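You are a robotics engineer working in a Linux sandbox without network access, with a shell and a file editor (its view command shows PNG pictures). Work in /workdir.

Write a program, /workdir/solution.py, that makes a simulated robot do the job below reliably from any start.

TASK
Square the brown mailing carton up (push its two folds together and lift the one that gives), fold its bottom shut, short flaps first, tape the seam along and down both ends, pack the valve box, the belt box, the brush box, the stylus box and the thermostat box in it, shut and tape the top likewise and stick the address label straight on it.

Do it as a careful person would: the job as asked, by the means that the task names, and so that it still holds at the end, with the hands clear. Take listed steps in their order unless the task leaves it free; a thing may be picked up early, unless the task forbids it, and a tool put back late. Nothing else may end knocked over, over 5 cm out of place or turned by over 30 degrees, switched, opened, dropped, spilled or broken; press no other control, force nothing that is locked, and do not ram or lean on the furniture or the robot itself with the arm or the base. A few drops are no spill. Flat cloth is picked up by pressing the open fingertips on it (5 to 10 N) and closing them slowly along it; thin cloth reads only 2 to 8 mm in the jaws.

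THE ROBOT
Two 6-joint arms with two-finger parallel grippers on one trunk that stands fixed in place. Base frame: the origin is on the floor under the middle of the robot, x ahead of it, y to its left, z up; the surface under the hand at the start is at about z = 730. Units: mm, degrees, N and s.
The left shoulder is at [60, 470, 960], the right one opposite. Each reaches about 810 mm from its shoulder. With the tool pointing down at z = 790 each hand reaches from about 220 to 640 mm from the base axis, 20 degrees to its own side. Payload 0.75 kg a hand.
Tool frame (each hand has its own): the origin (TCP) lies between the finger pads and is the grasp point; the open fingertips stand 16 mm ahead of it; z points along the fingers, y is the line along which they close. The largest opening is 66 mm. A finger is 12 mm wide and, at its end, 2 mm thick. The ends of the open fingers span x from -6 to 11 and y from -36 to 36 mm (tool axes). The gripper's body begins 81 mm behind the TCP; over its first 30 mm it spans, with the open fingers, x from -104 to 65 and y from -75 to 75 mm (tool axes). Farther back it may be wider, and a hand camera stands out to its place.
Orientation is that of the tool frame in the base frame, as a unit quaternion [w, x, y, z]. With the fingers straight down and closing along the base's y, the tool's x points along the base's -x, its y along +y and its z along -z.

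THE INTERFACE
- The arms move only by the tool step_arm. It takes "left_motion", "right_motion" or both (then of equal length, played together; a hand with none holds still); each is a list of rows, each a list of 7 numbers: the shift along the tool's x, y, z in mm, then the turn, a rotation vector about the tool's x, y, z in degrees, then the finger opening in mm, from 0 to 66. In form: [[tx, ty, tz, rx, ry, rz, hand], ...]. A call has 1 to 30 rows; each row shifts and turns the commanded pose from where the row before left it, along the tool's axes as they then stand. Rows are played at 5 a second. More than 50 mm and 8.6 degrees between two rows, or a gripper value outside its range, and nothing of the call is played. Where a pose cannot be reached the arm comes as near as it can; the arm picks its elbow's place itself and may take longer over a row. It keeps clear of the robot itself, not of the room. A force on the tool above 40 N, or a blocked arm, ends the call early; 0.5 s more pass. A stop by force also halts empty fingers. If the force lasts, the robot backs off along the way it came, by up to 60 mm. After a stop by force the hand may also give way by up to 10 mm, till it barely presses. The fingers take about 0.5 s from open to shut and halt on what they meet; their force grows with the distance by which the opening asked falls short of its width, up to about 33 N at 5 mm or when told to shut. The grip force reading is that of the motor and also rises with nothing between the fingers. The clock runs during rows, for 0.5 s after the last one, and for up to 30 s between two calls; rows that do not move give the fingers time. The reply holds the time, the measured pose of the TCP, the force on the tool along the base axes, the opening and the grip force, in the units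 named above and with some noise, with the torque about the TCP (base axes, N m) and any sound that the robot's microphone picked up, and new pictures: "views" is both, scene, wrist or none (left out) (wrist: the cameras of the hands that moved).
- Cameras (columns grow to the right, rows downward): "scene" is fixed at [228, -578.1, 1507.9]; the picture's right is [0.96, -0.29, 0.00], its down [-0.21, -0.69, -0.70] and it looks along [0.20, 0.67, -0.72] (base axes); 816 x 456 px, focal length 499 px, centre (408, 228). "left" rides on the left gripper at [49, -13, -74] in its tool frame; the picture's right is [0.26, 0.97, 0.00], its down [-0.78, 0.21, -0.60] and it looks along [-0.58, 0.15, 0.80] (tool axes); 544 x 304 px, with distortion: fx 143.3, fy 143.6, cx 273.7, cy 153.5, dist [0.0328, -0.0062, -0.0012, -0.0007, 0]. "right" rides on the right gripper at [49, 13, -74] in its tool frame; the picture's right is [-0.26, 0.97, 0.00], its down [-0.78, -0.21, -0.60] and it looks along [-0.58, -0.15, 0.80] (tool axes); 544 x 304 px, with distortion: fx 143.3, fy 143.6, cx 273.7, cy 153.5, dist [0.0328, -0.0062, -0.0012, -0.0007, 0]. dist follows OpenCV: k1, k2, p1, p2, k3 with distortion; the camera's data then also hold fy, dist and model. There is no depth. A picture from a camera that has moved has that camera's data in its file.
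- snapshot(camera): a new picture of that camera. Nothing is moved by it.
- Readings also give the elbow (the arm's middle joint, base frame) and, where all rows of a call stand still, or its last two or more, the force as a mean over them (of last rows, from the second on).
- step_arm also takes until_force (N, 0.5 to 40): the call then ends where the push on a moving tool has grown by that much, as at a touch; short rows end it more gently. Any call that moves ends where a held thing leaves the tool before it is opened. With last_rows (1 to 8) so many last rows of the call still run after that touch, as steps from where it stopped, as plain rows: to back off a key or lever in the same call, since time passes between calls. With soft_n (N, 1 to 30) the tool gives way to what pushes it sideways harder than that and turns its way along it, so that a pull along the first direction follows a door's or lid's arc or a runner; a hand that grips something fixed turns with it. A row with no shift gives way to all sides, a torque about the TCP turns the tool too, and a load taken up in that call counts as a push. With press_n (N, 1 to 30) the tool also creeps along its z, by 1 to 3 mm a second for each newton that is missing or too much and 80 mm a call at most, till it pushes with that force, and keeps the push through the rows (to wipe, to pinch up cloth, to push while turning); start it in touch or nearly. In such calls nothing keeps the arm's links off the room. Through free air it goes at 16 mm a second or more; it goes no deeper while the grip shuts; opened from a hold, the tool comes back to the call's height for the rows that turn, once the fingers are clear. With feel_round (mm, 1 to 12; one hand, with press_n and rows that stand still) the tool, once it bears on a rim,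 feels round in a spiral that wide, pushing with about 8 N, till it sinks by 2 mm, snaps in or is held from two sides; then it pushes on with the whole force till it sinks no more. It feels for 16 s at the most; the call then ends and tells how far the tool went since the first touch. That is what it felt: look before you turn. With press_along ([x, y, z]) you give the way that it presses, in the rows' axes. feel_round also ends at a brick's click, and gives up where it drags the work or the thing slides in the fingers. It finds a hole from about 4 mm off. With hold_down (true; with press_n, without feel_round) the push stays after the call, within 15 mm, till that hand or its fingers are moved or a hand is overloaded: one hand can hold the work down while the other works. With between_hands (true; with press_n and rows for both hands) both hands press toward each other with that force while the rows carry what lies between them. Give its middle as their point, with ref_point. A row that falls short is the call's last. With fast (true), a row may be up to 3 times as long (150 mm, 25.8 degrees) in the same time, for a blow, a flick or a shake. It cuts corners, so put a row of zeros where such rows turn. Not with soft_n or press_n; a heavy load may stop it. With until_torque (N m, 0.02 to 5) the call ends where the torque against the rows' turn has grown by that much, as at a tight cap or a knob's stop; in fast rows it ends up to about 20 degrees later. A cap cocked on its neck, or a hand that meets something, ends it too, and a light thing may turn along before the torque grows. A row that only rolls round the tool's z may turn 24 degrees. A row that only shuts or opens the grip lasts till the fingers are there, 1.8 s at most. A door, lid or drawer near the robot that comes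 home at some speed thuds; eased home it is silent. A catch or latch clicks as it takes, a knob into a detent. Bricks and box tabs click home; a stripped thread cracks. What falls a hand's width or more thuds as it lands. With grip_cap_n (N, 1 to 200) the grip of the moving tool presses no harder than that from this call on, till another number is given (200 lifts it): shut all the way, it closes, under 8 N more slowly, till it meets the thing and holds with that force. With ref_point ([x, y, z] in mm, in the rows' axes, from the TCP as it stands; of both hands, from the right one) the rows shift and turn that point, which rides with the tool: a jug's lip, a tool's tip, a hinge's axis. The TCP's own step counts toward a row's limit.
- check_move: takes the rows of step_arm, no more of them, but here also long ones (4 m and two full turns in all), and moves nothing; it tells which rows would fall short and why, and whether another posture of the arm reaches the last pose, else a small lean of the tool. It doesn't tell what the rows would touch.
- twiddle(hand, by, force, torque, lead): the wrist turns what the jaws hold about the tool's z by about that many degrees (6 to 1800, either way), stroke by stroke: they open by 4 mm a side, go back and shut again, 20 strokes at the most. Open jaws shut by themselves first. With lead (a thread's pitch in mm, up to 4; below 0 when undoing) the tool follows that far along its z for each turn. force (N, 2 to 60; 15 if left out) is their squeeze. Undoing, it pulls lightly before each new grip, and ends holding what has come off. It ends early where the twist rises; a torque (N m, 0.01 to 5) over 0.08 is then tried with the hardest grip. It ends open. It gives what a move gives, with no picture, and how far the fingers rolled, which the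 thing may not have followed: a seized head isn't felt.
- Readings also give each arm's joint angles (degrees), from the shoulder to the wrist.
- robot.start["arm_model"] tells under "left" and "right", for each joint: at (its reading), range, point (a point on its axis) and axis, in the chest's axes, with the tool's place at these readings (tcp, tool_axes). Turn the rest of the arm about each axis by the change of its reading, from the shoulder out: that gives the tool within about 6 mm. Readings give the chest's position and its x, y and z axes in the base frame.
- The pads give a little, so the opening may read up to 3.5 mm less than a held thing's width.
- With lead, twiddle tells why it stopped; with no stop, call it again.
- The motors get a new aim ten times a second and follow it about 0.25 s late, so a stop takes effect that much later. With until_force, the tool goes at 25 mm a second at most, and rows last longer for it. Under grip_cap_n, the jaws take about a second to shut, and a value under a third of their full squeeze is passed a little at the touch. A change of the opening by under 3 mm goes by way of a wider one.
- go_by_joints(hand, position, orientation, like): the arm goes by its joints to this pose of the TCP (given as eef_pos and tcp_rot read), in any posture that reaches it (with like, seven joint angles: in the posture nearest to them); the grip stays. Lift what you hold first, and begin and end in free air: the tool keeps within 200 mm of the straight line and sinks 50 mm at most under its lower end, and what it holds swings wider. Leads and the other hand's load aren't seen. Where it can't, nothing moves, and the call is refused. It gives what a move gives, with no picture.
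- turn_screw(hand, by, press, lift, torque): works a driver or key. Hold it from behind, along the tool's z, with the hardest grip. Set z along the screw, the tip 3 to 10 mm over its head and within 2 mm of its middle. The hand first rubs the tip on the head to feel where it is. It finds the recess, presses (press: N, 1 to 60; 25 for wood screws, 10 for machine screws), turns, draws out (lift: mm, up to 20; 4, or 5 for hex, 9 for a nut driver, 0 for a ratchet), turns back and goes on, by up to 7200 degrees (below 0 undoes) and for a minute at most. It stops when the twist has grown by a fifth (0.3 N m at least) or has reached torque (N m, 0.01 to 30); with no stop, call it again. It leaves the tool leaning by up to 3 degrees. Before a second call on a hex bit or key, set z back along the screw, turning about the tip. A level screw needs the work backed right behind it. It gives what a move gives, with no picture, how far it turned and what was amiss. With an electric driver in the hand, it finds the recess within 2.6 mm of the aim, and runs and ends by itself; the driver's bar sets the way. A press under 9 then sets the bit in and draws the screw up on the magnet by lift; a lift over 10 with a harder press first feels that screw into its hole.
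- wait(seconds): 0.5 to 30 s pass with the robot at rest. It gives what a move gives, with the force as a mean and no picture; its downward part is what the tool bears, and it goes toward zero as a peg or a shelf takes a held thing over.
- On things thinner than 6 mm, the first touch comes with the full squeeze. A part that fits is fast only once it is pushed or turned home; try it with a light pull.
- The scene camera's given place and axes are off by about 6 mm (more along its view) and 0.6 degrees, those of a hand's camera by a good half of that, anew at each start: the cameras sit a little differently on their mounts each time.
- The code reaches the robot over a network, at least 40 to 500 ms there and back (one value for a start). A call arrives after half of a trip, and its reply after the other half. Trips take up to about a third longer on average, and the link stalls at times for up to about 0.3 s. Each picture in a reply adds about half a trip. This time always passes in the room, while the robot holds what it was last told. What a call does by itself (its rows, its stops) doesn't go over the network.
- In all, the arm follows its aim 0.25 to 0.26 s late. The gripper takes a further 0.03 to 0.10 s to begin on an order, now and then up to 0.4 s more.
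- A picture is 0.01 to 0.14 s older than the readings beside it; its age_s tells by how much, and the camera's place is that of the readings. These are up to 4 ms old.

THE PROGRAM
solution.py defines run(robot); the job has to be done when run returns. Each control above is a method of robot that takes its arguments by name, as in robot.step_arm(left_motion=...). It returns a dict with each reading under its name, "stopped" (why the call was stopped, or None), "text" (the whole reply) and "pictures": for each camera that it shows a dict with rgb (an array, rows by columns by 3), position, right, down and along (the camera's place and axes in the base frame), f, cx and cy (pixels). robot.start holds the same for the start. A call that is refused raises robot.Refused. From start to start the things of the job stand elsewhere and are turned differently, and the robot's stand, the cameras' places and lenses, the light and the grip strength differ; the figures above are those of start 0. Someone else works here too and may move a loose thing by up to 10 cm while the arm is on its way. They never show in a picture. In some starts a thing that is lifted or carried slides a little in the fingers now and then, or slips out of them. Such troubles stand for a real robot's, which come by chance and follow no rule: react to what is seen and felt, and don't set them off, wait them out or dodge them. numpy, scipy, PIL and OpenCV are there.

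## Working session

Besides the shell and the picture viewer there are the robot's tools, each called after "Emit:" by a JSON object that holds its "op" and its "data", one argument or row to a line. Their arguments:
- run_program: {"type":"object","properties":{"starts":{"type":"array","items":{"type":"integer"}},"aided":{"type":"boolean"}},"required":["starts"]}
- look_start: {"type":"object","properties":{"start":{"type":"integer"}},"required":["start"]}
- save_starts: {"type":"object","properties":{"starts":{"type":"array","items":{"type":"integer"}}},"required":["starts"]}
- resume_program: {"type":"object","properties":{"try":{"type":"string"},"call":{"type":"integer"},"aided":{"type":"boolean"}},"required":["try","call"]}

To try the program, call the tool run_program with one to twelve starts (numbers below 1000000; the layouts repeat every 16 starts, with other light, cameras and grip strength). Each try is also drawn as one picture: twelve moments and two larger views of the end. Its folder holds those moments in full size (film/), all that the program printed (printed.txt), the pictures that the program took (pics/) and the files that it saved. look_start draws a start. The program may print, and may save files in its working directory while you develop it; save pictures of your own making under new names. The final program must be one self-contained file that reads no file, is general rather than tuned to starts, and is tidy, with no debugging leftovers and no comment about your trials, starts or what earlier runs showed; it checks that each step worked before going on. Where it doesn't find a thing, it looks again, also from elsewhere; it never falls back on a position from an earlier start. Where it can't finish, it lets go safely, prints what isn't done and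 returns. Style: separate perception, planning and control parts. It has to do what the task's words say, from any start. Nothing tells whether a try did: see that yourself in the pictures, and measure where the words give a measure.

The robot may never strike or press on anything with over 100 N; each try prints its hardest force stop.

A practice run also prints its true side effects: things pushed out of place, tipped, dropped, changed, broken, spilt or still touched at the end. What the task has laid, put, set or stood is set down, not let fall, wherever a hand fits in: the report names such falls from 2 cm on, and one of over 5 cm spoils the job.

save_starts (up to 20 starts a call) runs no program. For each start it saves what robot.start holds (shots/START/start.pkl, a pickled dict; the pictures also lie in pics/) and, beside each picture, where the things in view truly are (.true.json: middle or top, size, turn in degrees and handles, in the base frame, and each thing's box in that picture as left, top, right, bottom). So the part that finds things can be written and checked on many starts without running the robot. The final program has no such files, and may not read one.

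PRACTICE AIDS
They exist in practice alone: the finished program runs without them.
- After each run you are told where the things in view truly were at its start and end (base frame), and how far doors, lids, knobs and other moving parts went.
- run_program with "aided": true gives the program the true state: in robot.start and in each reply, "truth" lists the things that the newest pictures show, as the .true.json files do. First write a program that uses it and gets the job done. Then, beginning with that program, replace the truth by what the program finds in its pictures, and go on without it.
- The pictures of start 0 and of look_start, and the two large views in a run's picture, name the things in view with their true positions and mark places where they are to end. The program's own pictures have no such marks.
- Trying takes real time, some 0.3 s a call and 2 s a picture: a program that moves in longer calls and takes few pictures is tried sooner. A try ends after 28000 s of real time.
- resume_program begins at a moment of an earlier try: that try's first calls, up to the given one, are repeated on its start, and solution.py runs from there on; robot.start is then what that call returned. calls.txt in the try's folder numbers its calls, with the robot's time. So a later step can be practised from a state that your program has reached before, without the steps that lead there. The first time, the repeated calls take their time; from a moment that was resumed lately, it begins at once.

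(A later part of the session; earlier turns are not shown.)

```bash
cd /workdir; cat src/e_job.py
```

```text
# ======================================================================================
# The job: each step looks, acts and checks; one that fails is begun again from a new look
# ======================================================================================

# Joint angles (left, right) from which the hand cameras see the whole table, spread so that they show the joints' offsets.
SURVEY = [((-12, 11, 129, 89, -40, -38), (53, -3, 123, 52, 31, 21)), ((-11, 15, 105, -28, 72, -33), (61, 16, 99, -17, 64, -82)),
          ((-69, 8, 108, 20, 47, -105), (40, 38, 59, 9, 109, 12)), ((-65, 2, 128, 62, 40, 90), (45, -1, 111, -11, 95, 73)),
          ((-58, 18, 99, 16, 106, 66), (19, 2, 135, -84, -27, 46)), ((-40, 29, 77, -17, 68, 136), (3, 12, 107, 20, 68, 58)),
          ((-25, 0, 100, 0, 80, 0), (5, 0, 100, 0, 80, 0))]
VIEWPOINTS = [(0, 320, 57), (20, 280, 68), (-15, 360, 50)]      # aside, distance, pitch
END_ON = [(35, 270, 45), (25, 300, 52), (40, 240, 45)]
RAISED = dict(left=0, right=0, near=0, far=0)


class Undone(Trouble):
    """The work of an earlier step has to be done again."""

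    def __init__(self, why, step):
        super().__init__(why)
        self.step = step


class Job:
    def __init__(self, robot):
        self.body = Body(robot)
        self.eyes = Eyes(self.body)
        self.room = Room({})
        self.moves = Moves(self.body, self.room, self.eyes.held_gun)
        self.carton, self.form, self.views = None, {}, []
        self.doubts = []        # the places and forms that the carton may have, if a move on it has not been checked
        self.packed = set()
        self.failures = 0       # of the step in hand

    # ---- looking ----

    def survey(self):
        body, views = self.body, []
        for hand in SIDE:
            body.anchor(hand)
        for shift in np.zeros(6), vec(-5, -6, 0, 0, 8, 15):
            for left, right in SURVEY:
                body.swing(0, left=left + shift, right=right + shift)
                body.wait(0.5)
                views += self.eyes.shoot('left', 'right')
            body.swing(**PARK)
            views += self.eyes.shoot('scene')
            things = self.eyes.calibrate(views)
            if things:
                break
        else:
            raise Trouble('not all things of the job are to be seen')
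        for hand in SIDE:
            body.arms[hand].offset = self.eyes.rigs[hand][:6].copy()
            body.anchor(hand)
        self.room.things, self.doubts = things, [(things[FLAT], {})]

    def expect(self, place, form):
        self.carton, self.form = place, form
        shape = carton_shape(form)
        self.room.carton = (place, shape.low, shape.high)

    def intend(self, place=None, **angles):
        """Notes where the next move is to take the carton, and which of its angles it is to change."""
        self.doubts = [(place or self.carton, {**self.form, **angles})] + [(self.carton, self.form)] * (place is not None)

    def see_carton(self, good=lambda form: True, viewpoints=VIEWPOINTS, hands=tuple(HANDS)):
        """Finds the carton, from ever new viewpoints till it is seen to be `good`, and tells whether it is."""
        options, found = self.doubts or [(self.carton, self.form)], False
        self.expect(*options[0])
        for k, viewpoint in enumerate(viewpoints):
            height = self.room.carton[2][2]
            self.moves.gaze(*viewpoint, **{hand: self.carton.point(60 * HANDS[hand], 0, 0.6 * height) for hand in hands})
            self.views = self.eyes.shoot(*hands)
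            seen = self.eyes.likeliest(self.views, options, 60 + 50 * k, 20 + 12 * k)
            if seen:
                (place, angles), form = seen
                self.expect(place, {**form, 'skew': angles['skew']} if angles.get('skew', 90) < 70 else {})
                self.doubts, found = [], True
                if good(angles):
                    return True
        if not found:
            raise Trouble('the carton is not to be seen as it should be')
        return False

    def see(self, hand, shape):
        """Finds a thing anew with one hand's camera, searching ever more widely."""
        guess = self.room.things[shape]
        for k, viewpoint in enumerate(VIEWPOINTS):
            self.moves.gaze(*viewpoint, **{hand: guess.origin})
            place = self.eyes.find(self.eyes.shoot(hand), shape, guess, 120 + 40 * k, 45 + 20 * k)
            if place:
                self.room.things[shape] = place
                return place
        raise Trouble('it is not to be seen')

    def seek(self, name):
        """Finds a box that may have fallen anywhere on its way to the carton. Gives its shape and size as it lies."""
        things = self.room.things
        for viewpoint, share in product(VIEWPOINTS, (0, 0.5, 1)):
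            near = things[BOX_SHAPES[name]].toward(self.carton, share)
            self.moves.gaze(*viewpoint, left=near.origin)
            found = self.eyes.stray_box(self.eyes.shoot('left'), name, near)
            if found:
                (place, size), shape = found, box_shape(name, found[1])
                on_board = distance(place.origin, things[BOARD], BOARD.low - Z * 20, BOARD.high + Z * 20) < 0
                things[shape] = things[BOX_SHAPES[name]] = Place((*place.origin[:2], TABLE_Z + BOARD.high[2] * on_board), place.yaw)
                return shape, size
        raise Trouble('it is not to be seen')

    def last_look(self, shape, place, *cameras):
        """Just before a first touch: the thing's place as seen from close by, if it still is about where it was."""
        seen = self.eyes.confirm(self.eyes.shoot(*cameras), shape, place)
        if seen is None:
            raise Trouble('it has been moved')
        return seen

    @property
    def rim(self):
        return self.carton.shifted(0, 0, self.form['rim'])

    @property
    def upright(self):
        return self.form.get('rim') == FOOT_RIM

    # ---- the steps ----

    def clear_flat(self):
        """Draws the flat carton to where both hands have room at its folds."""
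        spot = self.room.choose(SQUARING)
        for slack in 11, 11, 14, 18:
            if self.room.shortfall(SQUARING, self.carton, spot) < slack:
                return
            self.intend(spot)
            self.moves.slide_flat(self.carton, spot, lambda: self.last_look(FLAT, self.carton, *HANDS))
            self.see_carton()
        raise Trouble('the flat carton does not come to a free place')

    def square(self):
        if not self.form:
            self.clear_flat()
        skew = self.form.get('skew', 90)
        if skew > 12:
            flat = self.carton.shifted(78 - 80 * cos_sin(skew)[1], 0, 0) if self.form else self.carton
            self.intend(flat.shifted(-110, 0, 0), skew=0)
            self.doubts.append((flat.shifted(-50, 0, 0), dict(skew=40)))
            self.moves.square_up(flat, 90 - skew, lambda: self.last_look(FLAT, flat, *HANDS))
            if not self.see_carton(lambda form: form.get('skew', 90) <= 12):
                raise Trouble('the carton has not stayed square')

    def stand(self):
        if 'rim' not in self.form:
            if self.form.get('skew', 90) > 15:
                raise Undone('the carton has fallen flat', self.square)
            goal = self.room.choose(PACKING)
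            self.intend(goal, rim=HEAD_RIM, skew=0, **RAISED)
            self.moves.stand_on_head(self.carton, goal)
            if not self.see_carton(lambda form: 'rim' in form):
                raise Trouble('the carton does not stand')

    def bring(self, station):
        """Moves the standing carton to where the next work can be done. A tube with no flap folded is limp and is spared that."""
        goal, limp = self.room.choose(station), not self.upright and self.form['left'] == 0
        for slack in 10, 15, 25:
            if self.room.shortfall(station, self.carton, goal) < slack + 15 * limp:
                return
            self.intend(goal, skew=0)
            self.moves.carry(self.carton, goal, self.upright)
            self.see_carton()
        raise Trouble('the carton does not come to its place')

    def flare(self):
        self.bring(PACKING)
        folded = self.form['near'] > 0
        angle = 95 if self.upright or folded else 62
        self.intend(near=-0.55 * angle, far=-0.55 * angle)
        self.moves.flare_long_flaps(self.rim, angle, folded)
        if not self.see_carton(lambda form: max(form['near'], form['far']) < 0):
            raise Trouble('a flap has not stayed open')

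    def fold_short(self):
        self.bring(PACKING)
        self.intend(left=90, right=90)
        self.moves.fold_short_flaps(self.rim, self.upright)
        self.see_carton()

    def fold_long(self):
        self.bring(PACKING)
        self.intend(near=51, far=51)
        try:
            self.moves.fold_long_flaps(self.rim, self.upright)
        except Trouble as trouble:
            raise Undone(trouble, self.flare if self.failures % 2 else self.fold_long)
        self.see_carton()

    def tape(self):
        self.bring(TAPING)
        self.intend()
        self.moves.hold_shut(self.rim)
        self.moves.mark('held')
        self.check_shut()
        gun = self.see('right', GUN)
        self.moves.take_gun(gun, lambda: self.last_look(GUN, gun, 'right'))
        self.moves.tape(self.rim)
        self.moves.park('left')
        self.moves.put_gun_back()
        self.intend(near=90, far=90)
        if not self.see_carton(lambda form: self.eyes.taped(self.views, self.rim) > 0.7, END_ON):
            self.form.update(near=51, far=51)
            raise Trouble('the tape does not cover the seam and its ends')

    def check_shut(self):
        """With the left hand on the long flaps: both have to lie flat. One that stands up has shoved the carton aside."""
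        for viewpoint in VIEWPOINTS:
            self.moves.gaze(*viewpoint, right=self.rim.point(60, 0, -40))
            seen = self.eyes.carton(self.eyes.shoot('right'), {**self.form, 'near': 90, 'far': 90}, self.carton, 20, 10)
            if seen and min(seen[1]['near'], seen[1]['far']) > 45 and seen[0].gap(self.carton) < 18:
                return self.expect(Place((self.carton.origin + seen[0].origin) / 2, self.carton.yaw), self.form)
        raise Undone('a long flap does not lie flat', self.fold_long)

    def turn_over(self):
        if not self.upright:
            goal = self.room.choose(PACKING)
            self.intend(goal, rim=FOOT_RIM, skew=0, **RAISED)
            self.moves.turn_over(self.carton, goal)
            if not self.see_carton(lambda form: form['rim'] == FOOT_RIM):
                raise Trouble('the carton is still upside down')

    def pack(self, name):
        if name in self.packed:
            return
        self.bring(PACKING)
        shape, size = self.seek(name) if self.moves.box_lost or self.failures > 1 else (BOX_SHAPES[name], BOXES[name])
        if (np.abs(self.carton.local(self.room.things[shape].origin))[:2] > (105, 75)).any():
            self.moves.pick(name, self.see('left', shape), size, lambda place: self.last_look(shape, place, 'left'))
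            self.moves.stow(name, size, self.carton)
        self.moves.box_lost = False
        del self.room.things[BOX_SHAPES[name]]
        self.packed.add(name)

    def label(self):
        def spot(hanging):
            self.see_carton(hands=['left'])
            self.moves.label_held = self.eyes.shows(self.views, LABEL.paint, hanging)
            if not self.moves.label_held:
                raise Trouble('the label is not in the fingers')
            return self.rim.shifted(*LABEL_SPOT)

        if not self.moves.label_held:
            if self.failures and self.see_label():
                return
            self.bring(PACKING)
            label = self.see('right', LABEL)
            self.moves.take_label(label, lambda: self.last_look(LABEL, label, 'right'))
        self.moves.lay_label(self.rim.shifted(*LABEL_SPOT), spot)

    def see_label(self):
        """The label's place on the carton, or None."""
        def find():
            return self.eyes.find(self.views, LABEL, self.rim.shifted(*LABEL_SPOT), 60, 40)

        return find() if self.see_carton(lambda form: find()) else None

    def rub(self):
        label = self.see_label()
        if label is None:
            raise Undone('the label is not on the carton', self.label)
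        self.moves.rub_label(label)
        label = self.see_label()
        if label is None or abs(wrap(label.yaw - self.carton.yaw, 180)) > 6:
            raise Trouble('the label does not lie straight')

    def steps(self):
        def shutting(side):
            return [(f'fold the short {side} flaps', self.fold_short), (f'fold the long {side} flaps', self.fold_long),
                    (f'tape the {side}', self.tape)]

        return [('find the things', self.survey), ('square the carton up', self.square), ('stand it on its top flaps', self.stand),
                ('spread the long bottom flaps', self.flare), *shutting('bottom'),
                ('turn the carton over', self.turn_over), ('spread the long top flaps', self.flare),
                *((f'pack the {name} box', partial(self.pack, name)) for name in BOXES),
                ('see the packed carton', self.see_carton), *shutting('top'), ('stick the label on', self.label),
                ('rub the label down', self.rub), ('clear the hands', self.moves.park)]

    # ---- running the steps ----

    def run(self, at=0):
        """Goes through the steps, and gives the names of those that are left undone."""
        steps = self.steps()
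        tries = [0] * len(steps)
        while at < len(steps):
            (name, step), self.failures = steps[at], tries[at]
            self.moves.begin(at, name)
            try:
                if self.doubts:
                    self.see_carton()
                step()
                at += 1
            except (Trouble, self.body.robot.Refused) as trouble:
                print(f'Trouble with "{name}": {trouble}')
                self.moves.let_go()
                tries[at] += 1
                if tries[at] == 4:
                    self.moves.give_up()
                    break
                if isinstance(trouble, Undone):
                    at = max(k for k in range(at + 1) if steps[k][1] == trouble.step)
        return [name for name, _ in steps[at:]]


def run(robot):
    undone = Job(robot).run()
    print('Not done: ' + ', '.join(undone) if undone else 'The carton is packed, taped and labelled.')
```

```bash
cd /workdir; cat src/b_control.py; cat dev/full.py dev/build.py dev/gv.py
```

```text
# ======================================================================================
# Control: true poses and wanted forces are turned into rows for the soft, sagging arms
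# ======================================================================================

STIFFNESS = np.radians(vec(80, 265, 227, 38, 66, 10.4))     # N m per degree of each joint
FRICTION = vec(0.22, 0.57, 0.45, 0.17, 0.11, 0.33)          # degrees by which a joint stops short
UNCARRIED = (0.7, 0.8, 0.1)                                 # kg that sag at elbow, wrist and hand
FINGERTIP = vec(0, 0, 16)
NO_FORCE = np.zeros(3)


class Trouble(Exception):
    """A step did not come off."""


class FellShort(Trouble):
    """An arm could not follow its rows."""


class Way:
    """A way point: the tool's point `at` goes to `p` and pushes there with the force `push`."""

    def __init__(self, p, R, grip=None, push=NO_FORCE, at=np.zeros(3)):
        self.R, self.grip, self.push, self.at = R, grip, np.asarray(push, float), at
        self.p = np.asarray(p, float)

    def point(self, at):
        return self.p + self.R @ (at - self.at)

    def toward(self, goal, share):
        start = self.point(goal.at)
        return Way(start + share * (goal.p - start), self.R @ rot(share * rotvec(self.R.T @ goal.R)),
                   goal.grip, self.push + share * (goal.push - self.push), goal.at)

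    def moved(self, shift=NO_FORCE, grip=None, push=NO_FORCE):
        return Way(self.p + shift, self.R, grip, push, self.at)

    @property
    def tcp(self):
        return self.p - self.R @ self.at


class Place:
    """Where a thing stands: its origin and the way its first axis points."""

    def __init__(self, origin, yaw):
        self.origin, self.yaw, self.R = np.asarray(origin, float), float(yaw), rz(yaw)

    def point(self, *local):
        return self.origin + self.R @ vec(*local)

    def local(self, point):
        return (point - self.origin) @ self.R

    def shifted(self, *local, turn=0.0):
        return Place(self.point(*local), self.yaw + turn)

    def toward(self, other, share):
        return Place(self.origin + share * (other.origin - self.origin), self.yaw + share * wrap(other.yaw - self.yaw))

    def gap(self, other, radius=100.0):
        """By how much a point `radius` from the origin differs, at most, between the two places."""
        return np.linalg.norm((self.origin - other.origin)[:2]) + radius * abs(np.radians(wrap(self.yaw - other.yaw)))

    def way(self, local, R, grip=None, push=NO_FORCE, at=FINGERTIP):
        return Way(self.point(*local), self.R @ R, grip, self.R @ push, at)


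class Arm:
    """One arm's calibration, what it was last told, and the model of its sag and friction."""

    def __init__(self, hand):
        self.hand = hand
        self.offset = np.zeros(6)       # true joint angles less the read ones
        self.bias = np.zeros(6)         # what the sag model was seen to miss
        self.drag = np.zeros(6)         # the way in which each joint last slid
        self.load = (0.0, np.zeros(3))  # mass and centre of what the hand carries
        self.grip = 66.0
        self.q = self.aim = self.command = None

    def lead(self, q, way, drag):
        """By how much the motors must be told to go beyond q to get there and push as wanted."""
        points, axes, tcp, R = chain(self.hand, q)
        loads = [(points[2], 9.81 * UNCARRIED[0] * Z, 2), (points[3], 9.81 * UNCARRIED[1] * Z, 3),
                 (tcp - 100 * R[:, 2], 9.81 * UNCARRIED[2] * Z, 6),
                 (tcp + R @ self.load[1], 9.81 * self.load[0] * Z, 6), (tcp + R @ way.at, way.push, 6)]
        torque = np.zeros(6)
        for place, force, joints in loads:
            torque[:joints] += (np.cross(place - points, force) * axes).sum(1)[:joints] / 1000
        return torque / STIFFNESS + drag * FRICTION + self.bias

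    def rows(self, steps):
        """Rows for a list of (joint angles, way point), each with the state that it leaves."""
        q, drag, command, grip, out = self.q, self.drag, self.command, self.grip, []
        for q_next, way in steps:
            drag = np.clip(drag + (q_next - q) / 0.25, -1, 1)
            q, grip = q_next, grip if way.grip is None else float(way.grip)
            p, R = forward(self.hand, q - self.offset + self.lead(q, way, drag))
            shift, turn = command[1].T @ (p - command[0]), rotvec(command[1].T @ R)
            shift *= min(1, 49.5 / max(np.linalg.norm(shift), 1e-9))
            turn *= min(1, 8.5 / max(np.linalg.norm(turn), 1e-9))
            command = (command[0] + command[1] @ shift, command[1] @ rot(turn))
            out.append(([float(v) for v in (*shift, *turn, grip)], (q, way, drag, command, grip)))
        return out

    def within_stops(self, q):
        return vec(*q[:5], self.offset[5] + np.clip(q[5] - self.offset[5], -173, 173))

    def solve(self, ways):
        q, steps = self.q, []
        for way in ways:
            q_next = inverse(self.hand, way.tcp, way.R, q)
            if q_next is None or np.abs(q_next - q).max() > 45:
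                raise Trouble(f'the {self.hand} hand cannot reach {way.p.round()}')
            q = self.within_stops(q_next)
            steps.append((q, way))
        return steps


class Body:
    """Both arms and the link to the robot."""

    def __init__(self, robot):
        self.robot, self.reply = robot, robot.start
        self.arms = {hand: Arm(hand) for hand in SIDE}

    def joints(self, hand):
        return read_joints(self.reply, hand) + self.arms[hand].offset

    def where(self, hand, at=np.zeros(3)):
        """The measured true pose, as a way point of the tool's point `at`."""
        p, R = forward(hand, self.joints(hand))
        return Way(p + R @ at, R, at=at)

    def aim(self, hand):
        return self.arms[hand].aim

    def lag(self, hand):
        """By how much the tool lies off its aim."""
        return self.where(hand, self.aim(hand).at).p - self.aim(hand).p

    def width(self, hand):
        return self.reply[hand + '_grip_width']

    def force(self, hand):
        return vec(*self.reply.get(hand + '_mean force', self.reply[hand + '_force']))

    def twist(self, hand):
        """The size of the torque about the tool's z, in N m, less that of the load's weight."""
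        R, (mass, centre) = self.aim(hand).R, self.arms[hand].load
        return abs((self.reply[hand + '_moment'] + cross(R @ centre, 9.81e-3 * mass * Z)) @ R[:, 2])

    def anchor(self, hand, q=None):
        """Gives the arm an absolute command, so that the rows after it start from a known one."""
        arm = self.arms[hand]
        now = self.joints(hand)
        q = now if q is None else q
        arm.q, arm.aim = q, Way(*forward(hand, q))
        arm.drag, arm.bias = np.clip((q - now) / 0.25, -1, 1), np.zeros(6)
        told = q - arm.offset + arm.lead(q, arm.aim, arm.drag)
        arm.command = p, R = forward(hand, told)
        x, y, z, w = Rotation.from_matrix(R).as_quat()
        like = np.insert(told * JOINT_SIGN[hand], 2, 0.0)
        self.reply = self.robot.go_by_joints(hand=hand, position=p.tolist(), orientation=[w, x, y, z],
                                             like=like.tolist())

    def play(self, steps, still=0, **options):
        """Plays (joint angles, way point) steps of one or both arms together."""
        count = max(len(s) for s in steps.values()) + still
        rows = {hand: self.arms[hand].rows(s + s[-1:] * (count - len(s))) for hand, s in steps.items()}
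        for first in range(0, count, 30):
            part = {hand: r[first:first + 30] for hand, r in rows.items()}
            self.reply = self.robot.step_arm(**{hand + '_motion': [row for row, _ in r] for hand, r in part.items()},
                                             **options)
            for hand, r in part.items():
                arm = self.arms[hand]
                arm.q, arm.aim, arm.drag, arm.command, arm.grip = r[-1][1]
            if self.reply['stopped']:
                for hand in part:
                    arm = self.arms[hand]
                    arm.q, arm.aim, arm.command = self.joints(hand), self.where(hand), read_pose(self.reply, hand)
                raise Trouble(self.reply['stopped'])
            if 'out of reach' in self.reply['text']:
                for hand in part:
                    self.anchor(hand)
                raise FellShort('an arm cannot follow its path')

    def move(self, speed=30.0, turn=6.0, still=0, **paths):
        """Straight moves through way points, given by hand; the two hands keep in step."""
        paths = {hand: [w] if isinstance(w, Way) else w for hand, w in paths.items()}
        last = {hand: self.arms[hand].aim for hand in paths}
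        fine = {hand: [] for hand in paths}
        for goals in zip(*paths.values()):
            pairs = [(last[hand], goal) for hand, goal in zip(paths, goals)]
            count = max(int(np.ceil(max(np.linalg.norm(b.p - a.point(b.at)) / speed,
                                        np.linalg.norm(b.tcp - a.tcp) / 40,
                                        np.linalg.norm(rotvec(a.R.T @ b.R)) / turn,
                                        np.linalg.norm(b.push - a.push) / 6, 1e-3))) for a, b in pairs)
            for hand, (a, b) in zip(paths, pairs):
                fine[hand] += [a.toward(b, (i + 1) / count) for i in range(count)]
                last[hand] = b
        self.play({hand: self.arms[hand].solve(ways) for hand, ways in fine.items()}, still)

    def swing(self, grip=None, **goals):
        """Moves in free air, straight in the joints, to joint angles given by hand."""
        count = 1
        while True:
            steps = {}
            for hand, goal in goals.items():
                path = [between(self.arms[hand].q, goal, i / count) for i in range(count + 1)]
                steps[hand] = [(q, Way(*forward(hand, q), grip)) for q in path]
            excess = max(max(np.linalg.norm(b.p - a.p) / 42, np.linalg.norm(rotvec(a.R.T @ b.R)) / 7.5,
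                             np.abs(qb - qa).max() / 12)
                         for s in steps.values() for (qa, a), (qb, b) in zip(s, s[1:]))
            if excess <= 1:
                break
            count = max(count + 1, int(count * excess))
        try:
            self.play({hand: s[1:] for hand, s in steps.items()})
        except FellShort:
            for hand, goal in goals.items():
                self.anchor(hand, goal)

    def wait(self, seconds):
        self.reply = self.robot.wait(seconds=seconds)

    def settle(self, *hands, within=1.5, tries=2):
        """In free air: takes out what the arms are seen to lie off their aims."""
        for _ in range(tries):
            off = [hand for hand in hands if np.linalg.norm(self.lag(hand)) > within]
            if not off:
                return
            for hand in off:
                arm = self.arms[hand]
                miss = arm.q - self.joints(hand)
                miss[np.abs(miss) < 0.07] = 0
                arm.bias = np.clip(arm.bias + miss, -4, 4)
                arm.drag = np.where(miss * arm.drag < 0, 0.8 * np.sign(miss), arm.drag)
            self.play({hand: [(self.arms[hand].q, self.aim(hand))] for hand in off})
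"""Runs the job with logging, overlays and checkpoints."""
import sys; sys.path.insert(0,'/workdir/dev')
from data import *
import exp, io, time
SH={'FLAT':FLAT,'TABLE':TABLE,'BOARD':BOARD,'LABEL':LABEL,'GUN':GUN,**BOX_SHAPES}; SN={id(v):k for k,v in SH.items()}
fmt=lambda p:'none' if p is None else f'({p.origin[0]:.0f},{p.origin[1]:.0f},{p.yaw:.1f})'
class P(pickle.Pickler):
    def persistent_id(s,o): return SN.get(id(o)) or ('robot' if isinstance(o,Tap) else None)
class U(pickle.Unpickler):
    def persistent_load(s,k): return SH.get(k) or s.tap
    def find_class(s,m,n): return getattr(exp,n) if m=='exp' else super().find_class(m,n)
TAP=[None]
def angles():
    d={t['name'][21:].replace(' flap','').replace(' bottom','B').replace(' top','T').replace(' wall','W').replace('left','l').replace('right','r').replace('front','f').replace('back','b'):round(t['now']) for t in TAP[0].now if 'now' in t}
    return ' '.join(f'{k}={d[k]}' for k in sorted(d,key=lambda k:k[::-1]))
def true_of(shape):
    T=TAP[0].truth; n=SN.get(id(shape))
    try:
        if n=='FLAT': return flat_truth(T)
        if n: t=T[{'LABEL':'address label','GUN':'red tape gun'}.get(n,n+' box')]; return Place(t['centre'],t['yaw'])
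        t=T['brown mailing carton']; c=V(*t['centre'])
        if c[2]>750: c+=heading(t['yaw']+90)*(81.5 if c[2]>830 else -81.5)
        return Place(c,t['yaw'])
    except KeyError: return None
def true_carton(T):
    n='brown mailing carton'; g=lambda k:T.get(n+' '+k,{}).get('now',np.nan); t=T[n]; c=V(*t['centre']); lw=g('left wall')
    if c[2]<750: return Place(V(*(c+80*cos_sin(lw)[0]*heading(t['yaw']))[:2],730),t['yaw']),dict(skew=90-lw)
    head=c[2]>830; s=1 if head else -1; c=c+81.5*heading(t['yaw']+s*lw); k='bottom' if head else 'top'
    return Place(V(*c[:2],730),t['yaw']),dict(skew=s*(90-lw),left=g(f'left {k} flap'),right=g(f'right {k} flap'),near=g(f"{'front' if head else 'back'} {k} flap"),far=g(f"{'back' if head else 'front'} {k} flap"))
def overlay(views,things):
    ims=[cv2.resize(draw(v,things),(544,304),interpolation=cv2.INTER_AREA) for v in views]; cv2.imwrite(f'o{TAP[0].n:03d}.jpg',np.hstack(ims))
_match=Eyes.match
def match(views,shape,guess,*a):
    r=_match(views,shape,guess,*a)
    if len(views)<6:
        if id(shape) in SN: print(f'  {TAP[0].n} see {SN[id(shape)]} {fmt(r[0])} {r[1]:.2f} {r[2]} guess {fmt(guess)} true {fmt(true_of(shape))}')
        overlay(views,{shape:r[0]})
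    return r
Eyes.match=staticmethod(match)
_carton=Eyes.carton
def carton(s,views,form,guess,*a):
    r=_carton(s,views,form,guess,*a)
    if form:
        try: p,tf=true_carton(TAP[0].truth); t=f'true {fmt(p)} '+' '.join(f'{v:.0f}' for v in tf.values())
        except Exception: t=''
        if r: sh=carton_shape(r[1]); overlay(views,{sh:r[0]}); print(f'  {TAP[0].n} carton {fmt(r[0])}',*[round(r[1][k]) for k in SPREADS if k in form],'%.2f %d'%agreement(views,sh,r[0]),'guess',fmt(guess),t)
        else: print(f'  {TAP[0].n} carton NOT FOUND',t)
    return r
Eyes.carton=carton
_shoot=Eyes.shoot
def shoot(s,*c):
    vs=_shoot(s,*c)
    for v in vs: v.raw=v.rgb.astype(np.uint8)
    return vs
Eyes.shoot=shoot
PICS=set()
def mark(s,name):
    b=s.body; o=[]
    if name in PICS: r=b.robot.snapshot(camera='scene'); cv2.imwrite(f'v{b.robot.n:03d}_scene{name}.png',r['pictures']['scene']['rgb'][...,::-1]); o=[angles()]
    if name in (): b.robot.snapshot(camera='right'); b.robot.snapshot(camera='left'); o.append(str({k:v for k,v in b.robot.truth.get('address label',{}).items() if k in('centre','yaw')}))
    if name=='gun':
        if s.body.arms['right'].q[3]==0: b.robot.snapshot(camera='right')
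        return
    if len(name)<15 and not name.startswith("gun"):
        for h in SIDE: a=b.aim(h); w=b.where(h,a.at); o+=[h[0],'dp',(w.p-a.p).round(),'F',b.force(h).round(),b.width(h)]
    print(' ',b.robot.n,'--',name,*o)
Moves.mark=mark
_taped=Eyes.taped
def taped(views,rim):
    r=_taped(views,rim); print('   taped %.2f'%r); return r
Eyes.taped=staticmethod(taped)
class Stop(Exception): pass
def runner(state=None,until=None,pics=(),extra=None,hook=None,patience=99):
    def run(robot):
        tap=TAP[0]=Tap(robot); PICS.update(pics); out=sys.stdout; sys.stdout=open('dev.txt','w',buffering=1); first=0; seen=set(); count=[0]
        st=state(robot) if callable(state) else state
        if st:
            u=U(open(glob.glob(f'/workdir/runs/{st[0]}*/ck_{st[1]}.pkl')[0],'rb')); u.tap=tap; job,tap.n,first=u.load()
        else: job=Job(tap)
        def begin(m,k,name):
            if until is not None and k>=until: raise Stop()
            print(f'STEP {k} {name} call {tap.n} t={job.body.reply["clock"]:.0f}')
            r=job.body.reply; job.body.reply={k:v for k,v in r.items() if k!='pictures'}; job.views=[]
            P(open(f'ck_{k}.pkl' if k not in seen else f'ck_{k}_{tap.n}.pkl','wb')).dump((job,tap.n,k)); seen.add(k)
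            if hook: hook(job,k)
        Moves.begin=begin
        def let_go(m):
            e=sys.exc_info(); print('   at',[f'{f.name}:{f.lineno}' for f in traceback.extract_tb(e[2])[1:]],'call',tap.n); print('trouble',tap.n,str(e[1])[:90],file=out)
            tap.snapshot(camera='scene'); print('  ',angles()); count[0]+=1
            if count[0]>patience: raise Stop()
            return _let_go(m)
        Moves.let_go=let_go
        try:
            if extra: extra(job)
            else: print('UNDONE',len(job.run(first)),file=out)
            print('END',tap.n,job.body.reply['clock'])
        except Stop: print('STOPPED',tap.n)
        except Exception as e:
            print('FAILED',repr(e),[f'{f.name}:{f.lineno}' for f in traceback.extract_tb(e.__traceback__)[1:]]); print('FAILED',repr(e),file=out)
        finally: pickle.dump(tap.log,open('log.pkl','wb')); sys.stdout=out
    return run
_let_go=Moves.let_go
def by_clock(*options):
    def pick(robot):
        def t(o):
            u=U(open(glob.glob(f'/workdir/runs/{o[0]}*/ck_{o[1]}.pkl')[0],'rb')); u.tap=None; r=u.load()[0].body.reply
            return abs(r['clock']-robot.start['clock'])+np.abs(V(*r['left_eef_pos'])-robot.start.get('left_eef_pos',r['left_eef_pos'])).sum()
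        return min(options,key=t)
    return pick
"""Builds the self-contained program from src/ into the given file."""
import glob,re,sys,ast
HEAD='''"""Squares a carton up, shuts and tapes its bottom, packs five boxes, shuts and tapes its top and sticks the label on.

Geometry and control come first, then perception, then planning; the job at the end ties them together."""

'''
s=HEAD+'\n\n'.join(open(f).read() for f in sorted(glob.glob('/workdir/src/*.py')))
s=s.replace('''
    def mark(self, name):
        pass

    def begin(self, at, name):
        pass
''','')
s=re.sub(r'^ *self\.(moves\.)?(mark|begin)\(.*\n','',s,flags=re.M)
s=s.replace('def run(self, at=0):','def run(self):').replace('        tries = [0] * len(steps)\n','        at, tries = 0, [0] * len(steps)\n')
assert not re.search(r'\bmark\b|\bbegin\(',s); ast.parse(s); open(sys.argv[1],'w').write(s); print(s.count('\n'),'lines, longest',max(map(len,s.split('\n'))))
"""gv.py RUNPREFIX..: true roller (u,v,z,lean) at each roll mark beside the believed v"""
import sys; sys.path.insert(0,'/workdir/dev')
from full import *
import re
for d in sorted(sum((glob.glob(f'/workdir/runs/{a}*') for a in sys.argv[1:]),[])):
    try: L=pickle.load(open(d+'/log.pkl','rb'))
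    except Exception: continue
    T={}; R={}
    for r in L:
        now={t['name']:t for t in r.get('truth',[])}; T.update(now)
        if 'red tape gun' in now and 'brown mailing carton' in T and T['brown mailing carton']['centre'][2]>750:
            p,f=true_carton(T); rim=p.shifted(0,0,182 if T['brown mailing carton']['centre'][2]>830 else 103)
            t=now['red tape gun']; dd=rim.R.T@(V(*t['handles'][0])-V(*t['centre'])); c=rim.local(V(*t['centre']))
            Ln=np.degrees(np.arctan2(-dd[0],dd[2]))-10.6; co,s=cos_sin(Ln); R[r['n']]=(c[0]+141*s-48*co,c[1]-1.5*dd[1],c[2]-141*co-48*s,Ln)
    o=[]
    for l in open(d+'/dev.txt'):
        m=re.match(r'\s*(\d+) -- \((.*?)\) (\S+) (\S+) (\S+) \[.*?\] (\S+) (.*) \[.*\] ?(\S*)',l)
        if m:
            n=int(m[1]); k=R.get(n)
            if k: o.append('%.0f,%.0f,%.0f/%.0f'%k+''.join(w[0] for w in m[7].split(', ') if w!='None').upper())
        if o and ('taped' in l or 'Trouble' in l): print(d[-11:].replace('_start',' '),n,l.strip()[:14],'\n  ',*o); o=[]
```

```bash
cd /workdir/dev; python3 gv.py 075
```

```text
075 36 184 taped 0.00 
   130,-12,-55/0 129,-12,-56/0 127,-10,-56/-0 130,-11,-35/0R 128,-10,-15/-1R 134,-0,12/-2 112,-1,14/3 109,3,15/14R 94,3,14/19 35,2,14/23RR 1,6,15/25R -34,11,15/26R -127,15,-21/51R -125,8,-41/45SR -124,9,-43/45 -123,10,-48/45 -124,9,-62/47
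075 36 266 taped 1.00 
   128,-12,-56/1 128,-11,-55/1 126,-9,-55/1 128,-9,-36/1R 128,-9,-14/-0R 127,8,11/-3 104,7,15/3R 73,1,14/6R 36,-2,15/3R -19,-5,14/7RR -53,-6,14/10R -92,-5,15/10R -137,3,-12/50R -126,1,-30/47 -125,1,-29/47 -125,5,-35/47R -123,2,-49/49R
075 36 515 taped 1.00 
   127,3,-52/-0R 129,0,-52/0 129,4,-34/1SR 127,5,-11/-0R 130,6,15/-3 104,3,16/2 70,2,14/5RR 36,-2,14/3R -18,-2,14/8RR -54,-3,14/10R -90,-5,15/10R -138,-1,-14/50R -125,-13,-30/48R -125,-10,-31/48 -126,-10,-39/48R -125,-7,-51/48SR
075 37 186 taped 1.00 
   129,-3,-48/0R 129,2,-29/1R 130,-1,-6/0R 131,0,20/-2 105,-1,21/3 75,-3,14/7R 43,-1,13/5R -16,-5,14/8RR -51,-4,14/11R -89,1,15/11R -133,4,-11/51 -125,-2,-24/50R -126,-5,-30/50 -125,-4,-49/50R
075 37 449 taped 1.00 
   128,4,-46/-0R 128,7,-28/0R 128,6,-8/0R 131,8,21/-2 104,4,22/3 71,1,14/5RR 37,1,14/4R -23,-1,14/7RR -54,1,14/10R -94,2,14/10RR -136,10,-12/51 -125,-1,-24/50R -127,-7,-30/49 -126,-7,-45/50R
075 38 194 taped 1.00 
   128,9,-54/0R 128,10,-35/1R 127,10,-11/0R 125,15,17/-3 98,14,18/2 68,12,14/6RR 31,7,14/3R -27,4,14/7RR -61,1,14/9R -98,4,14/9R -142,7,-14/51 -125,-13,-18/53R -125,-13,-24/53 -126,-10,-42/52R
075 38 432 taped 1.00 
   126,9,-47/-2R 128,3,-29/-1R 128,4,-9/-1R 132,11,19/-2 104,10,20/3 71,5,14/5RR 35,-1,14/3R -22,-2,14/6RR -55,-2,14/9R -93,-0,14/9R -135,5,-12/50 -125,-1,-25/48R -127,-9,-32/48 -127,-10,-45/49R
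075 39 196 taped 0.57 
   128,-3,-51/-1R 128,-3,-51/-1 127,-4,-50/-1 126,-4,-32/-1R 130,-5,-10/-1R 134,2,15/-2 109,0,16/2 108,2,14/12R 45,-7,14/4R -14,-1,14/7RR -51,2,14/9R -87,2,14/10R -130,14,-7/50 -125,0,-27/45SR -124,1,-34/45 -124,0,-53/46R
075 39 276 taped 0.57 
   127,7,-53/-0 129,7,-32/1R 129,8,-12/1R 130,13,16/-3 105,10,18/2 109,11,15/14R 79,5,14/15R 20,4,14/18R -18,5,14/20R -50,10,14/21R -132,11,-18/50R -125,0,-33/47 -125,-0,-40/47SR -125,2,-58/47
075 39 355 taped 0.57 
   129,0,-56/1 130,-1,-36/2R 129,4,-14/1R 128,17,13/-3 105,17,15/3 73,15,14/5 40,12,14/4 -22,-2,13/7SR -56,-3,14/9R -95,1,14/9RR -138,3,-14/50 -124,8,-29/48 -124,9,-36/48SR -123,11,-54/47R
075 39 439 taped 1.00 
   130,-2,-43/-0R 130,-3,-46/0 129,-1,-28/-0R 129,0,-6/-0R 133,11,21/-2 107,14,19/3 75,8,14/6RR 39,2,14/3R -19,3,14/7RR -54,3,14/9R -93,3,14/10RR -136,17,1/50 -136,15,-4/50 -139,13,-9/50 -124,5,-17/47 -125,5,-17/47R -125,5,-25/46 -123,8,-41/47R
075 39 675 taped 1.00 
   127,10,-48/-0R 127,11,-48/-0 128,11,-27/0R 128,9,-7/-0R 134,9,20/-2 107,8,23/3 72,4,14/5R 38,1,14/3R -18,1,14/7R -53,2,14/10R -91,3,14/10R -135,8,-8/50R -128,-8,-29/47R -125,-8,-41/47R -127,-4,-52/47SR
075 42 183 taped 1.00 
   128,2,-53/-1R 130,2,-34/-0R 128,1,-11/-1R 132,6,16/-3 105,3,18/1 76,2,14/5RR 39,0,14/2R -17,1,14/6R -51,2,14/9R -90,2,14/9R -133,9,-8/49 -124,2,-22/48R -124,1,-29/48 -123,3,-46/48R
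075 42 411 taped 1.00 
   128,6,-53/-2RSR 128,9,-34/-2SR 129,11,-13/-1R 129,19,17/-3 107,17,17/2 73,16,14/4RR 40,10,14/3R -19,5,14/6R -52,3,14/9R -88,5,14/9R -133,10,-10/50 -126,-1,-19/49R -125,-6,-24/50 -125,-9,-40/51R
075 43 191 taped 1.00 
   129,4,-51/0R 128,3,-29/0R 129,4,-8/0R 132,8,19/-2 107,9,22/3 78,0,14/8RR 44,-0,14/5R -16,5,14/8RR -51,1,15/11R -90,7,15/10R -134,15,-6/51 -124,0,-20/49R -126,-4,-27/48 -126,-2,-44/48R
075 43 450 taped 1.00 
   128,4,-50/-0RSR 129,6,-29/0SR 129,9,-8/1R 132,13,14/-3 106,15,17/3 73,5,14/5RR 40,3,14/4R -20,-4,14/7RR -53,-3,14/10R -90,1,14/10R -135,8,-7/51R -126,-6,-26/48R -125,-4,-32/48 -126,-0,-47/48R
075 48 188 taped 1.00 
   129,4,-52/0R 127,4,-30/0R 128,1,-10/0R 133,3,18/-1 105,4,20/3 76,1,14/7RR 42,0,14/5R -18,0,14/7R -51,-0,14/11R -88,4,15/11R -134,10,-7/51 -125,1,-21/49R -124,-2,-27/49 -125,0,-43/49R
075 48 432 Trouble with " 
   128,12,-44/-0R 128,12,-26/-0R 127,15,-5/-0R 136,23,22/-1 108,19,20/4 129,22,-12/17
075 48 519 taped 1.00 
   127,15,-49/-1R 129,13,-32/-0SRSR 127,16,-11/-1R 131,22,19/-3 132,21,25/-2 102,19,27/2 68,15,14/5RR 34,15,15/3R -23,11,14/7RR -58,8,14/10R -95,8,14/10R -137,11,-14/51 -125,-1,-18/53R -126,-13,-29/52 -126,-10,-44/52R
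075 49 243 taped 0.79 
   128,8,-55/2 128,4,-56/2 129,2,-57/2 129,6,-35/2R 127,4,-14/0R 129,19,13/-2 100,19,16/2 69,16,14/5 36,10,14/3SR -25,1,13/7RR -58,1,14/9R -97,-0,14/10R -143,8,-10/50 -124,10,-27/49 -124,9,-29/48 -124,9,-33/48R -123,11,-50/49
075 49 498 taped 0.70 
   129,8,-45/1R 128,7,-46/1 127,8,-45/0 128,9,-28/1R 128,6,-8/0R 130,19,18/-2 103,22,19/3 70,19,14/5 38,15,15/3 -24,-3,14/6SRR -56,-4,14/9R -99,-4,15/8R -138,8,-4/50 -137,10,-7/51 -128,3,-23/47 -127,6,-28/47R -127,9,-47/47R
075 49 581 taped 0.87 
   128,9,-53/1R 129,13,-51/1 127,14,-32/1SR 128,16,-13/1R 130,23,15/-2 104,21,17/3 75,19,14/6 37,8,14/4SR -23,-1,15/6RR -55,-1,14/10R -92,-2,14/10R -138,5,-12/50 -127,-4,-32/47 -125,-2,-33/47SR -126,0,-39/47R -125,-0,-51/49SR
```

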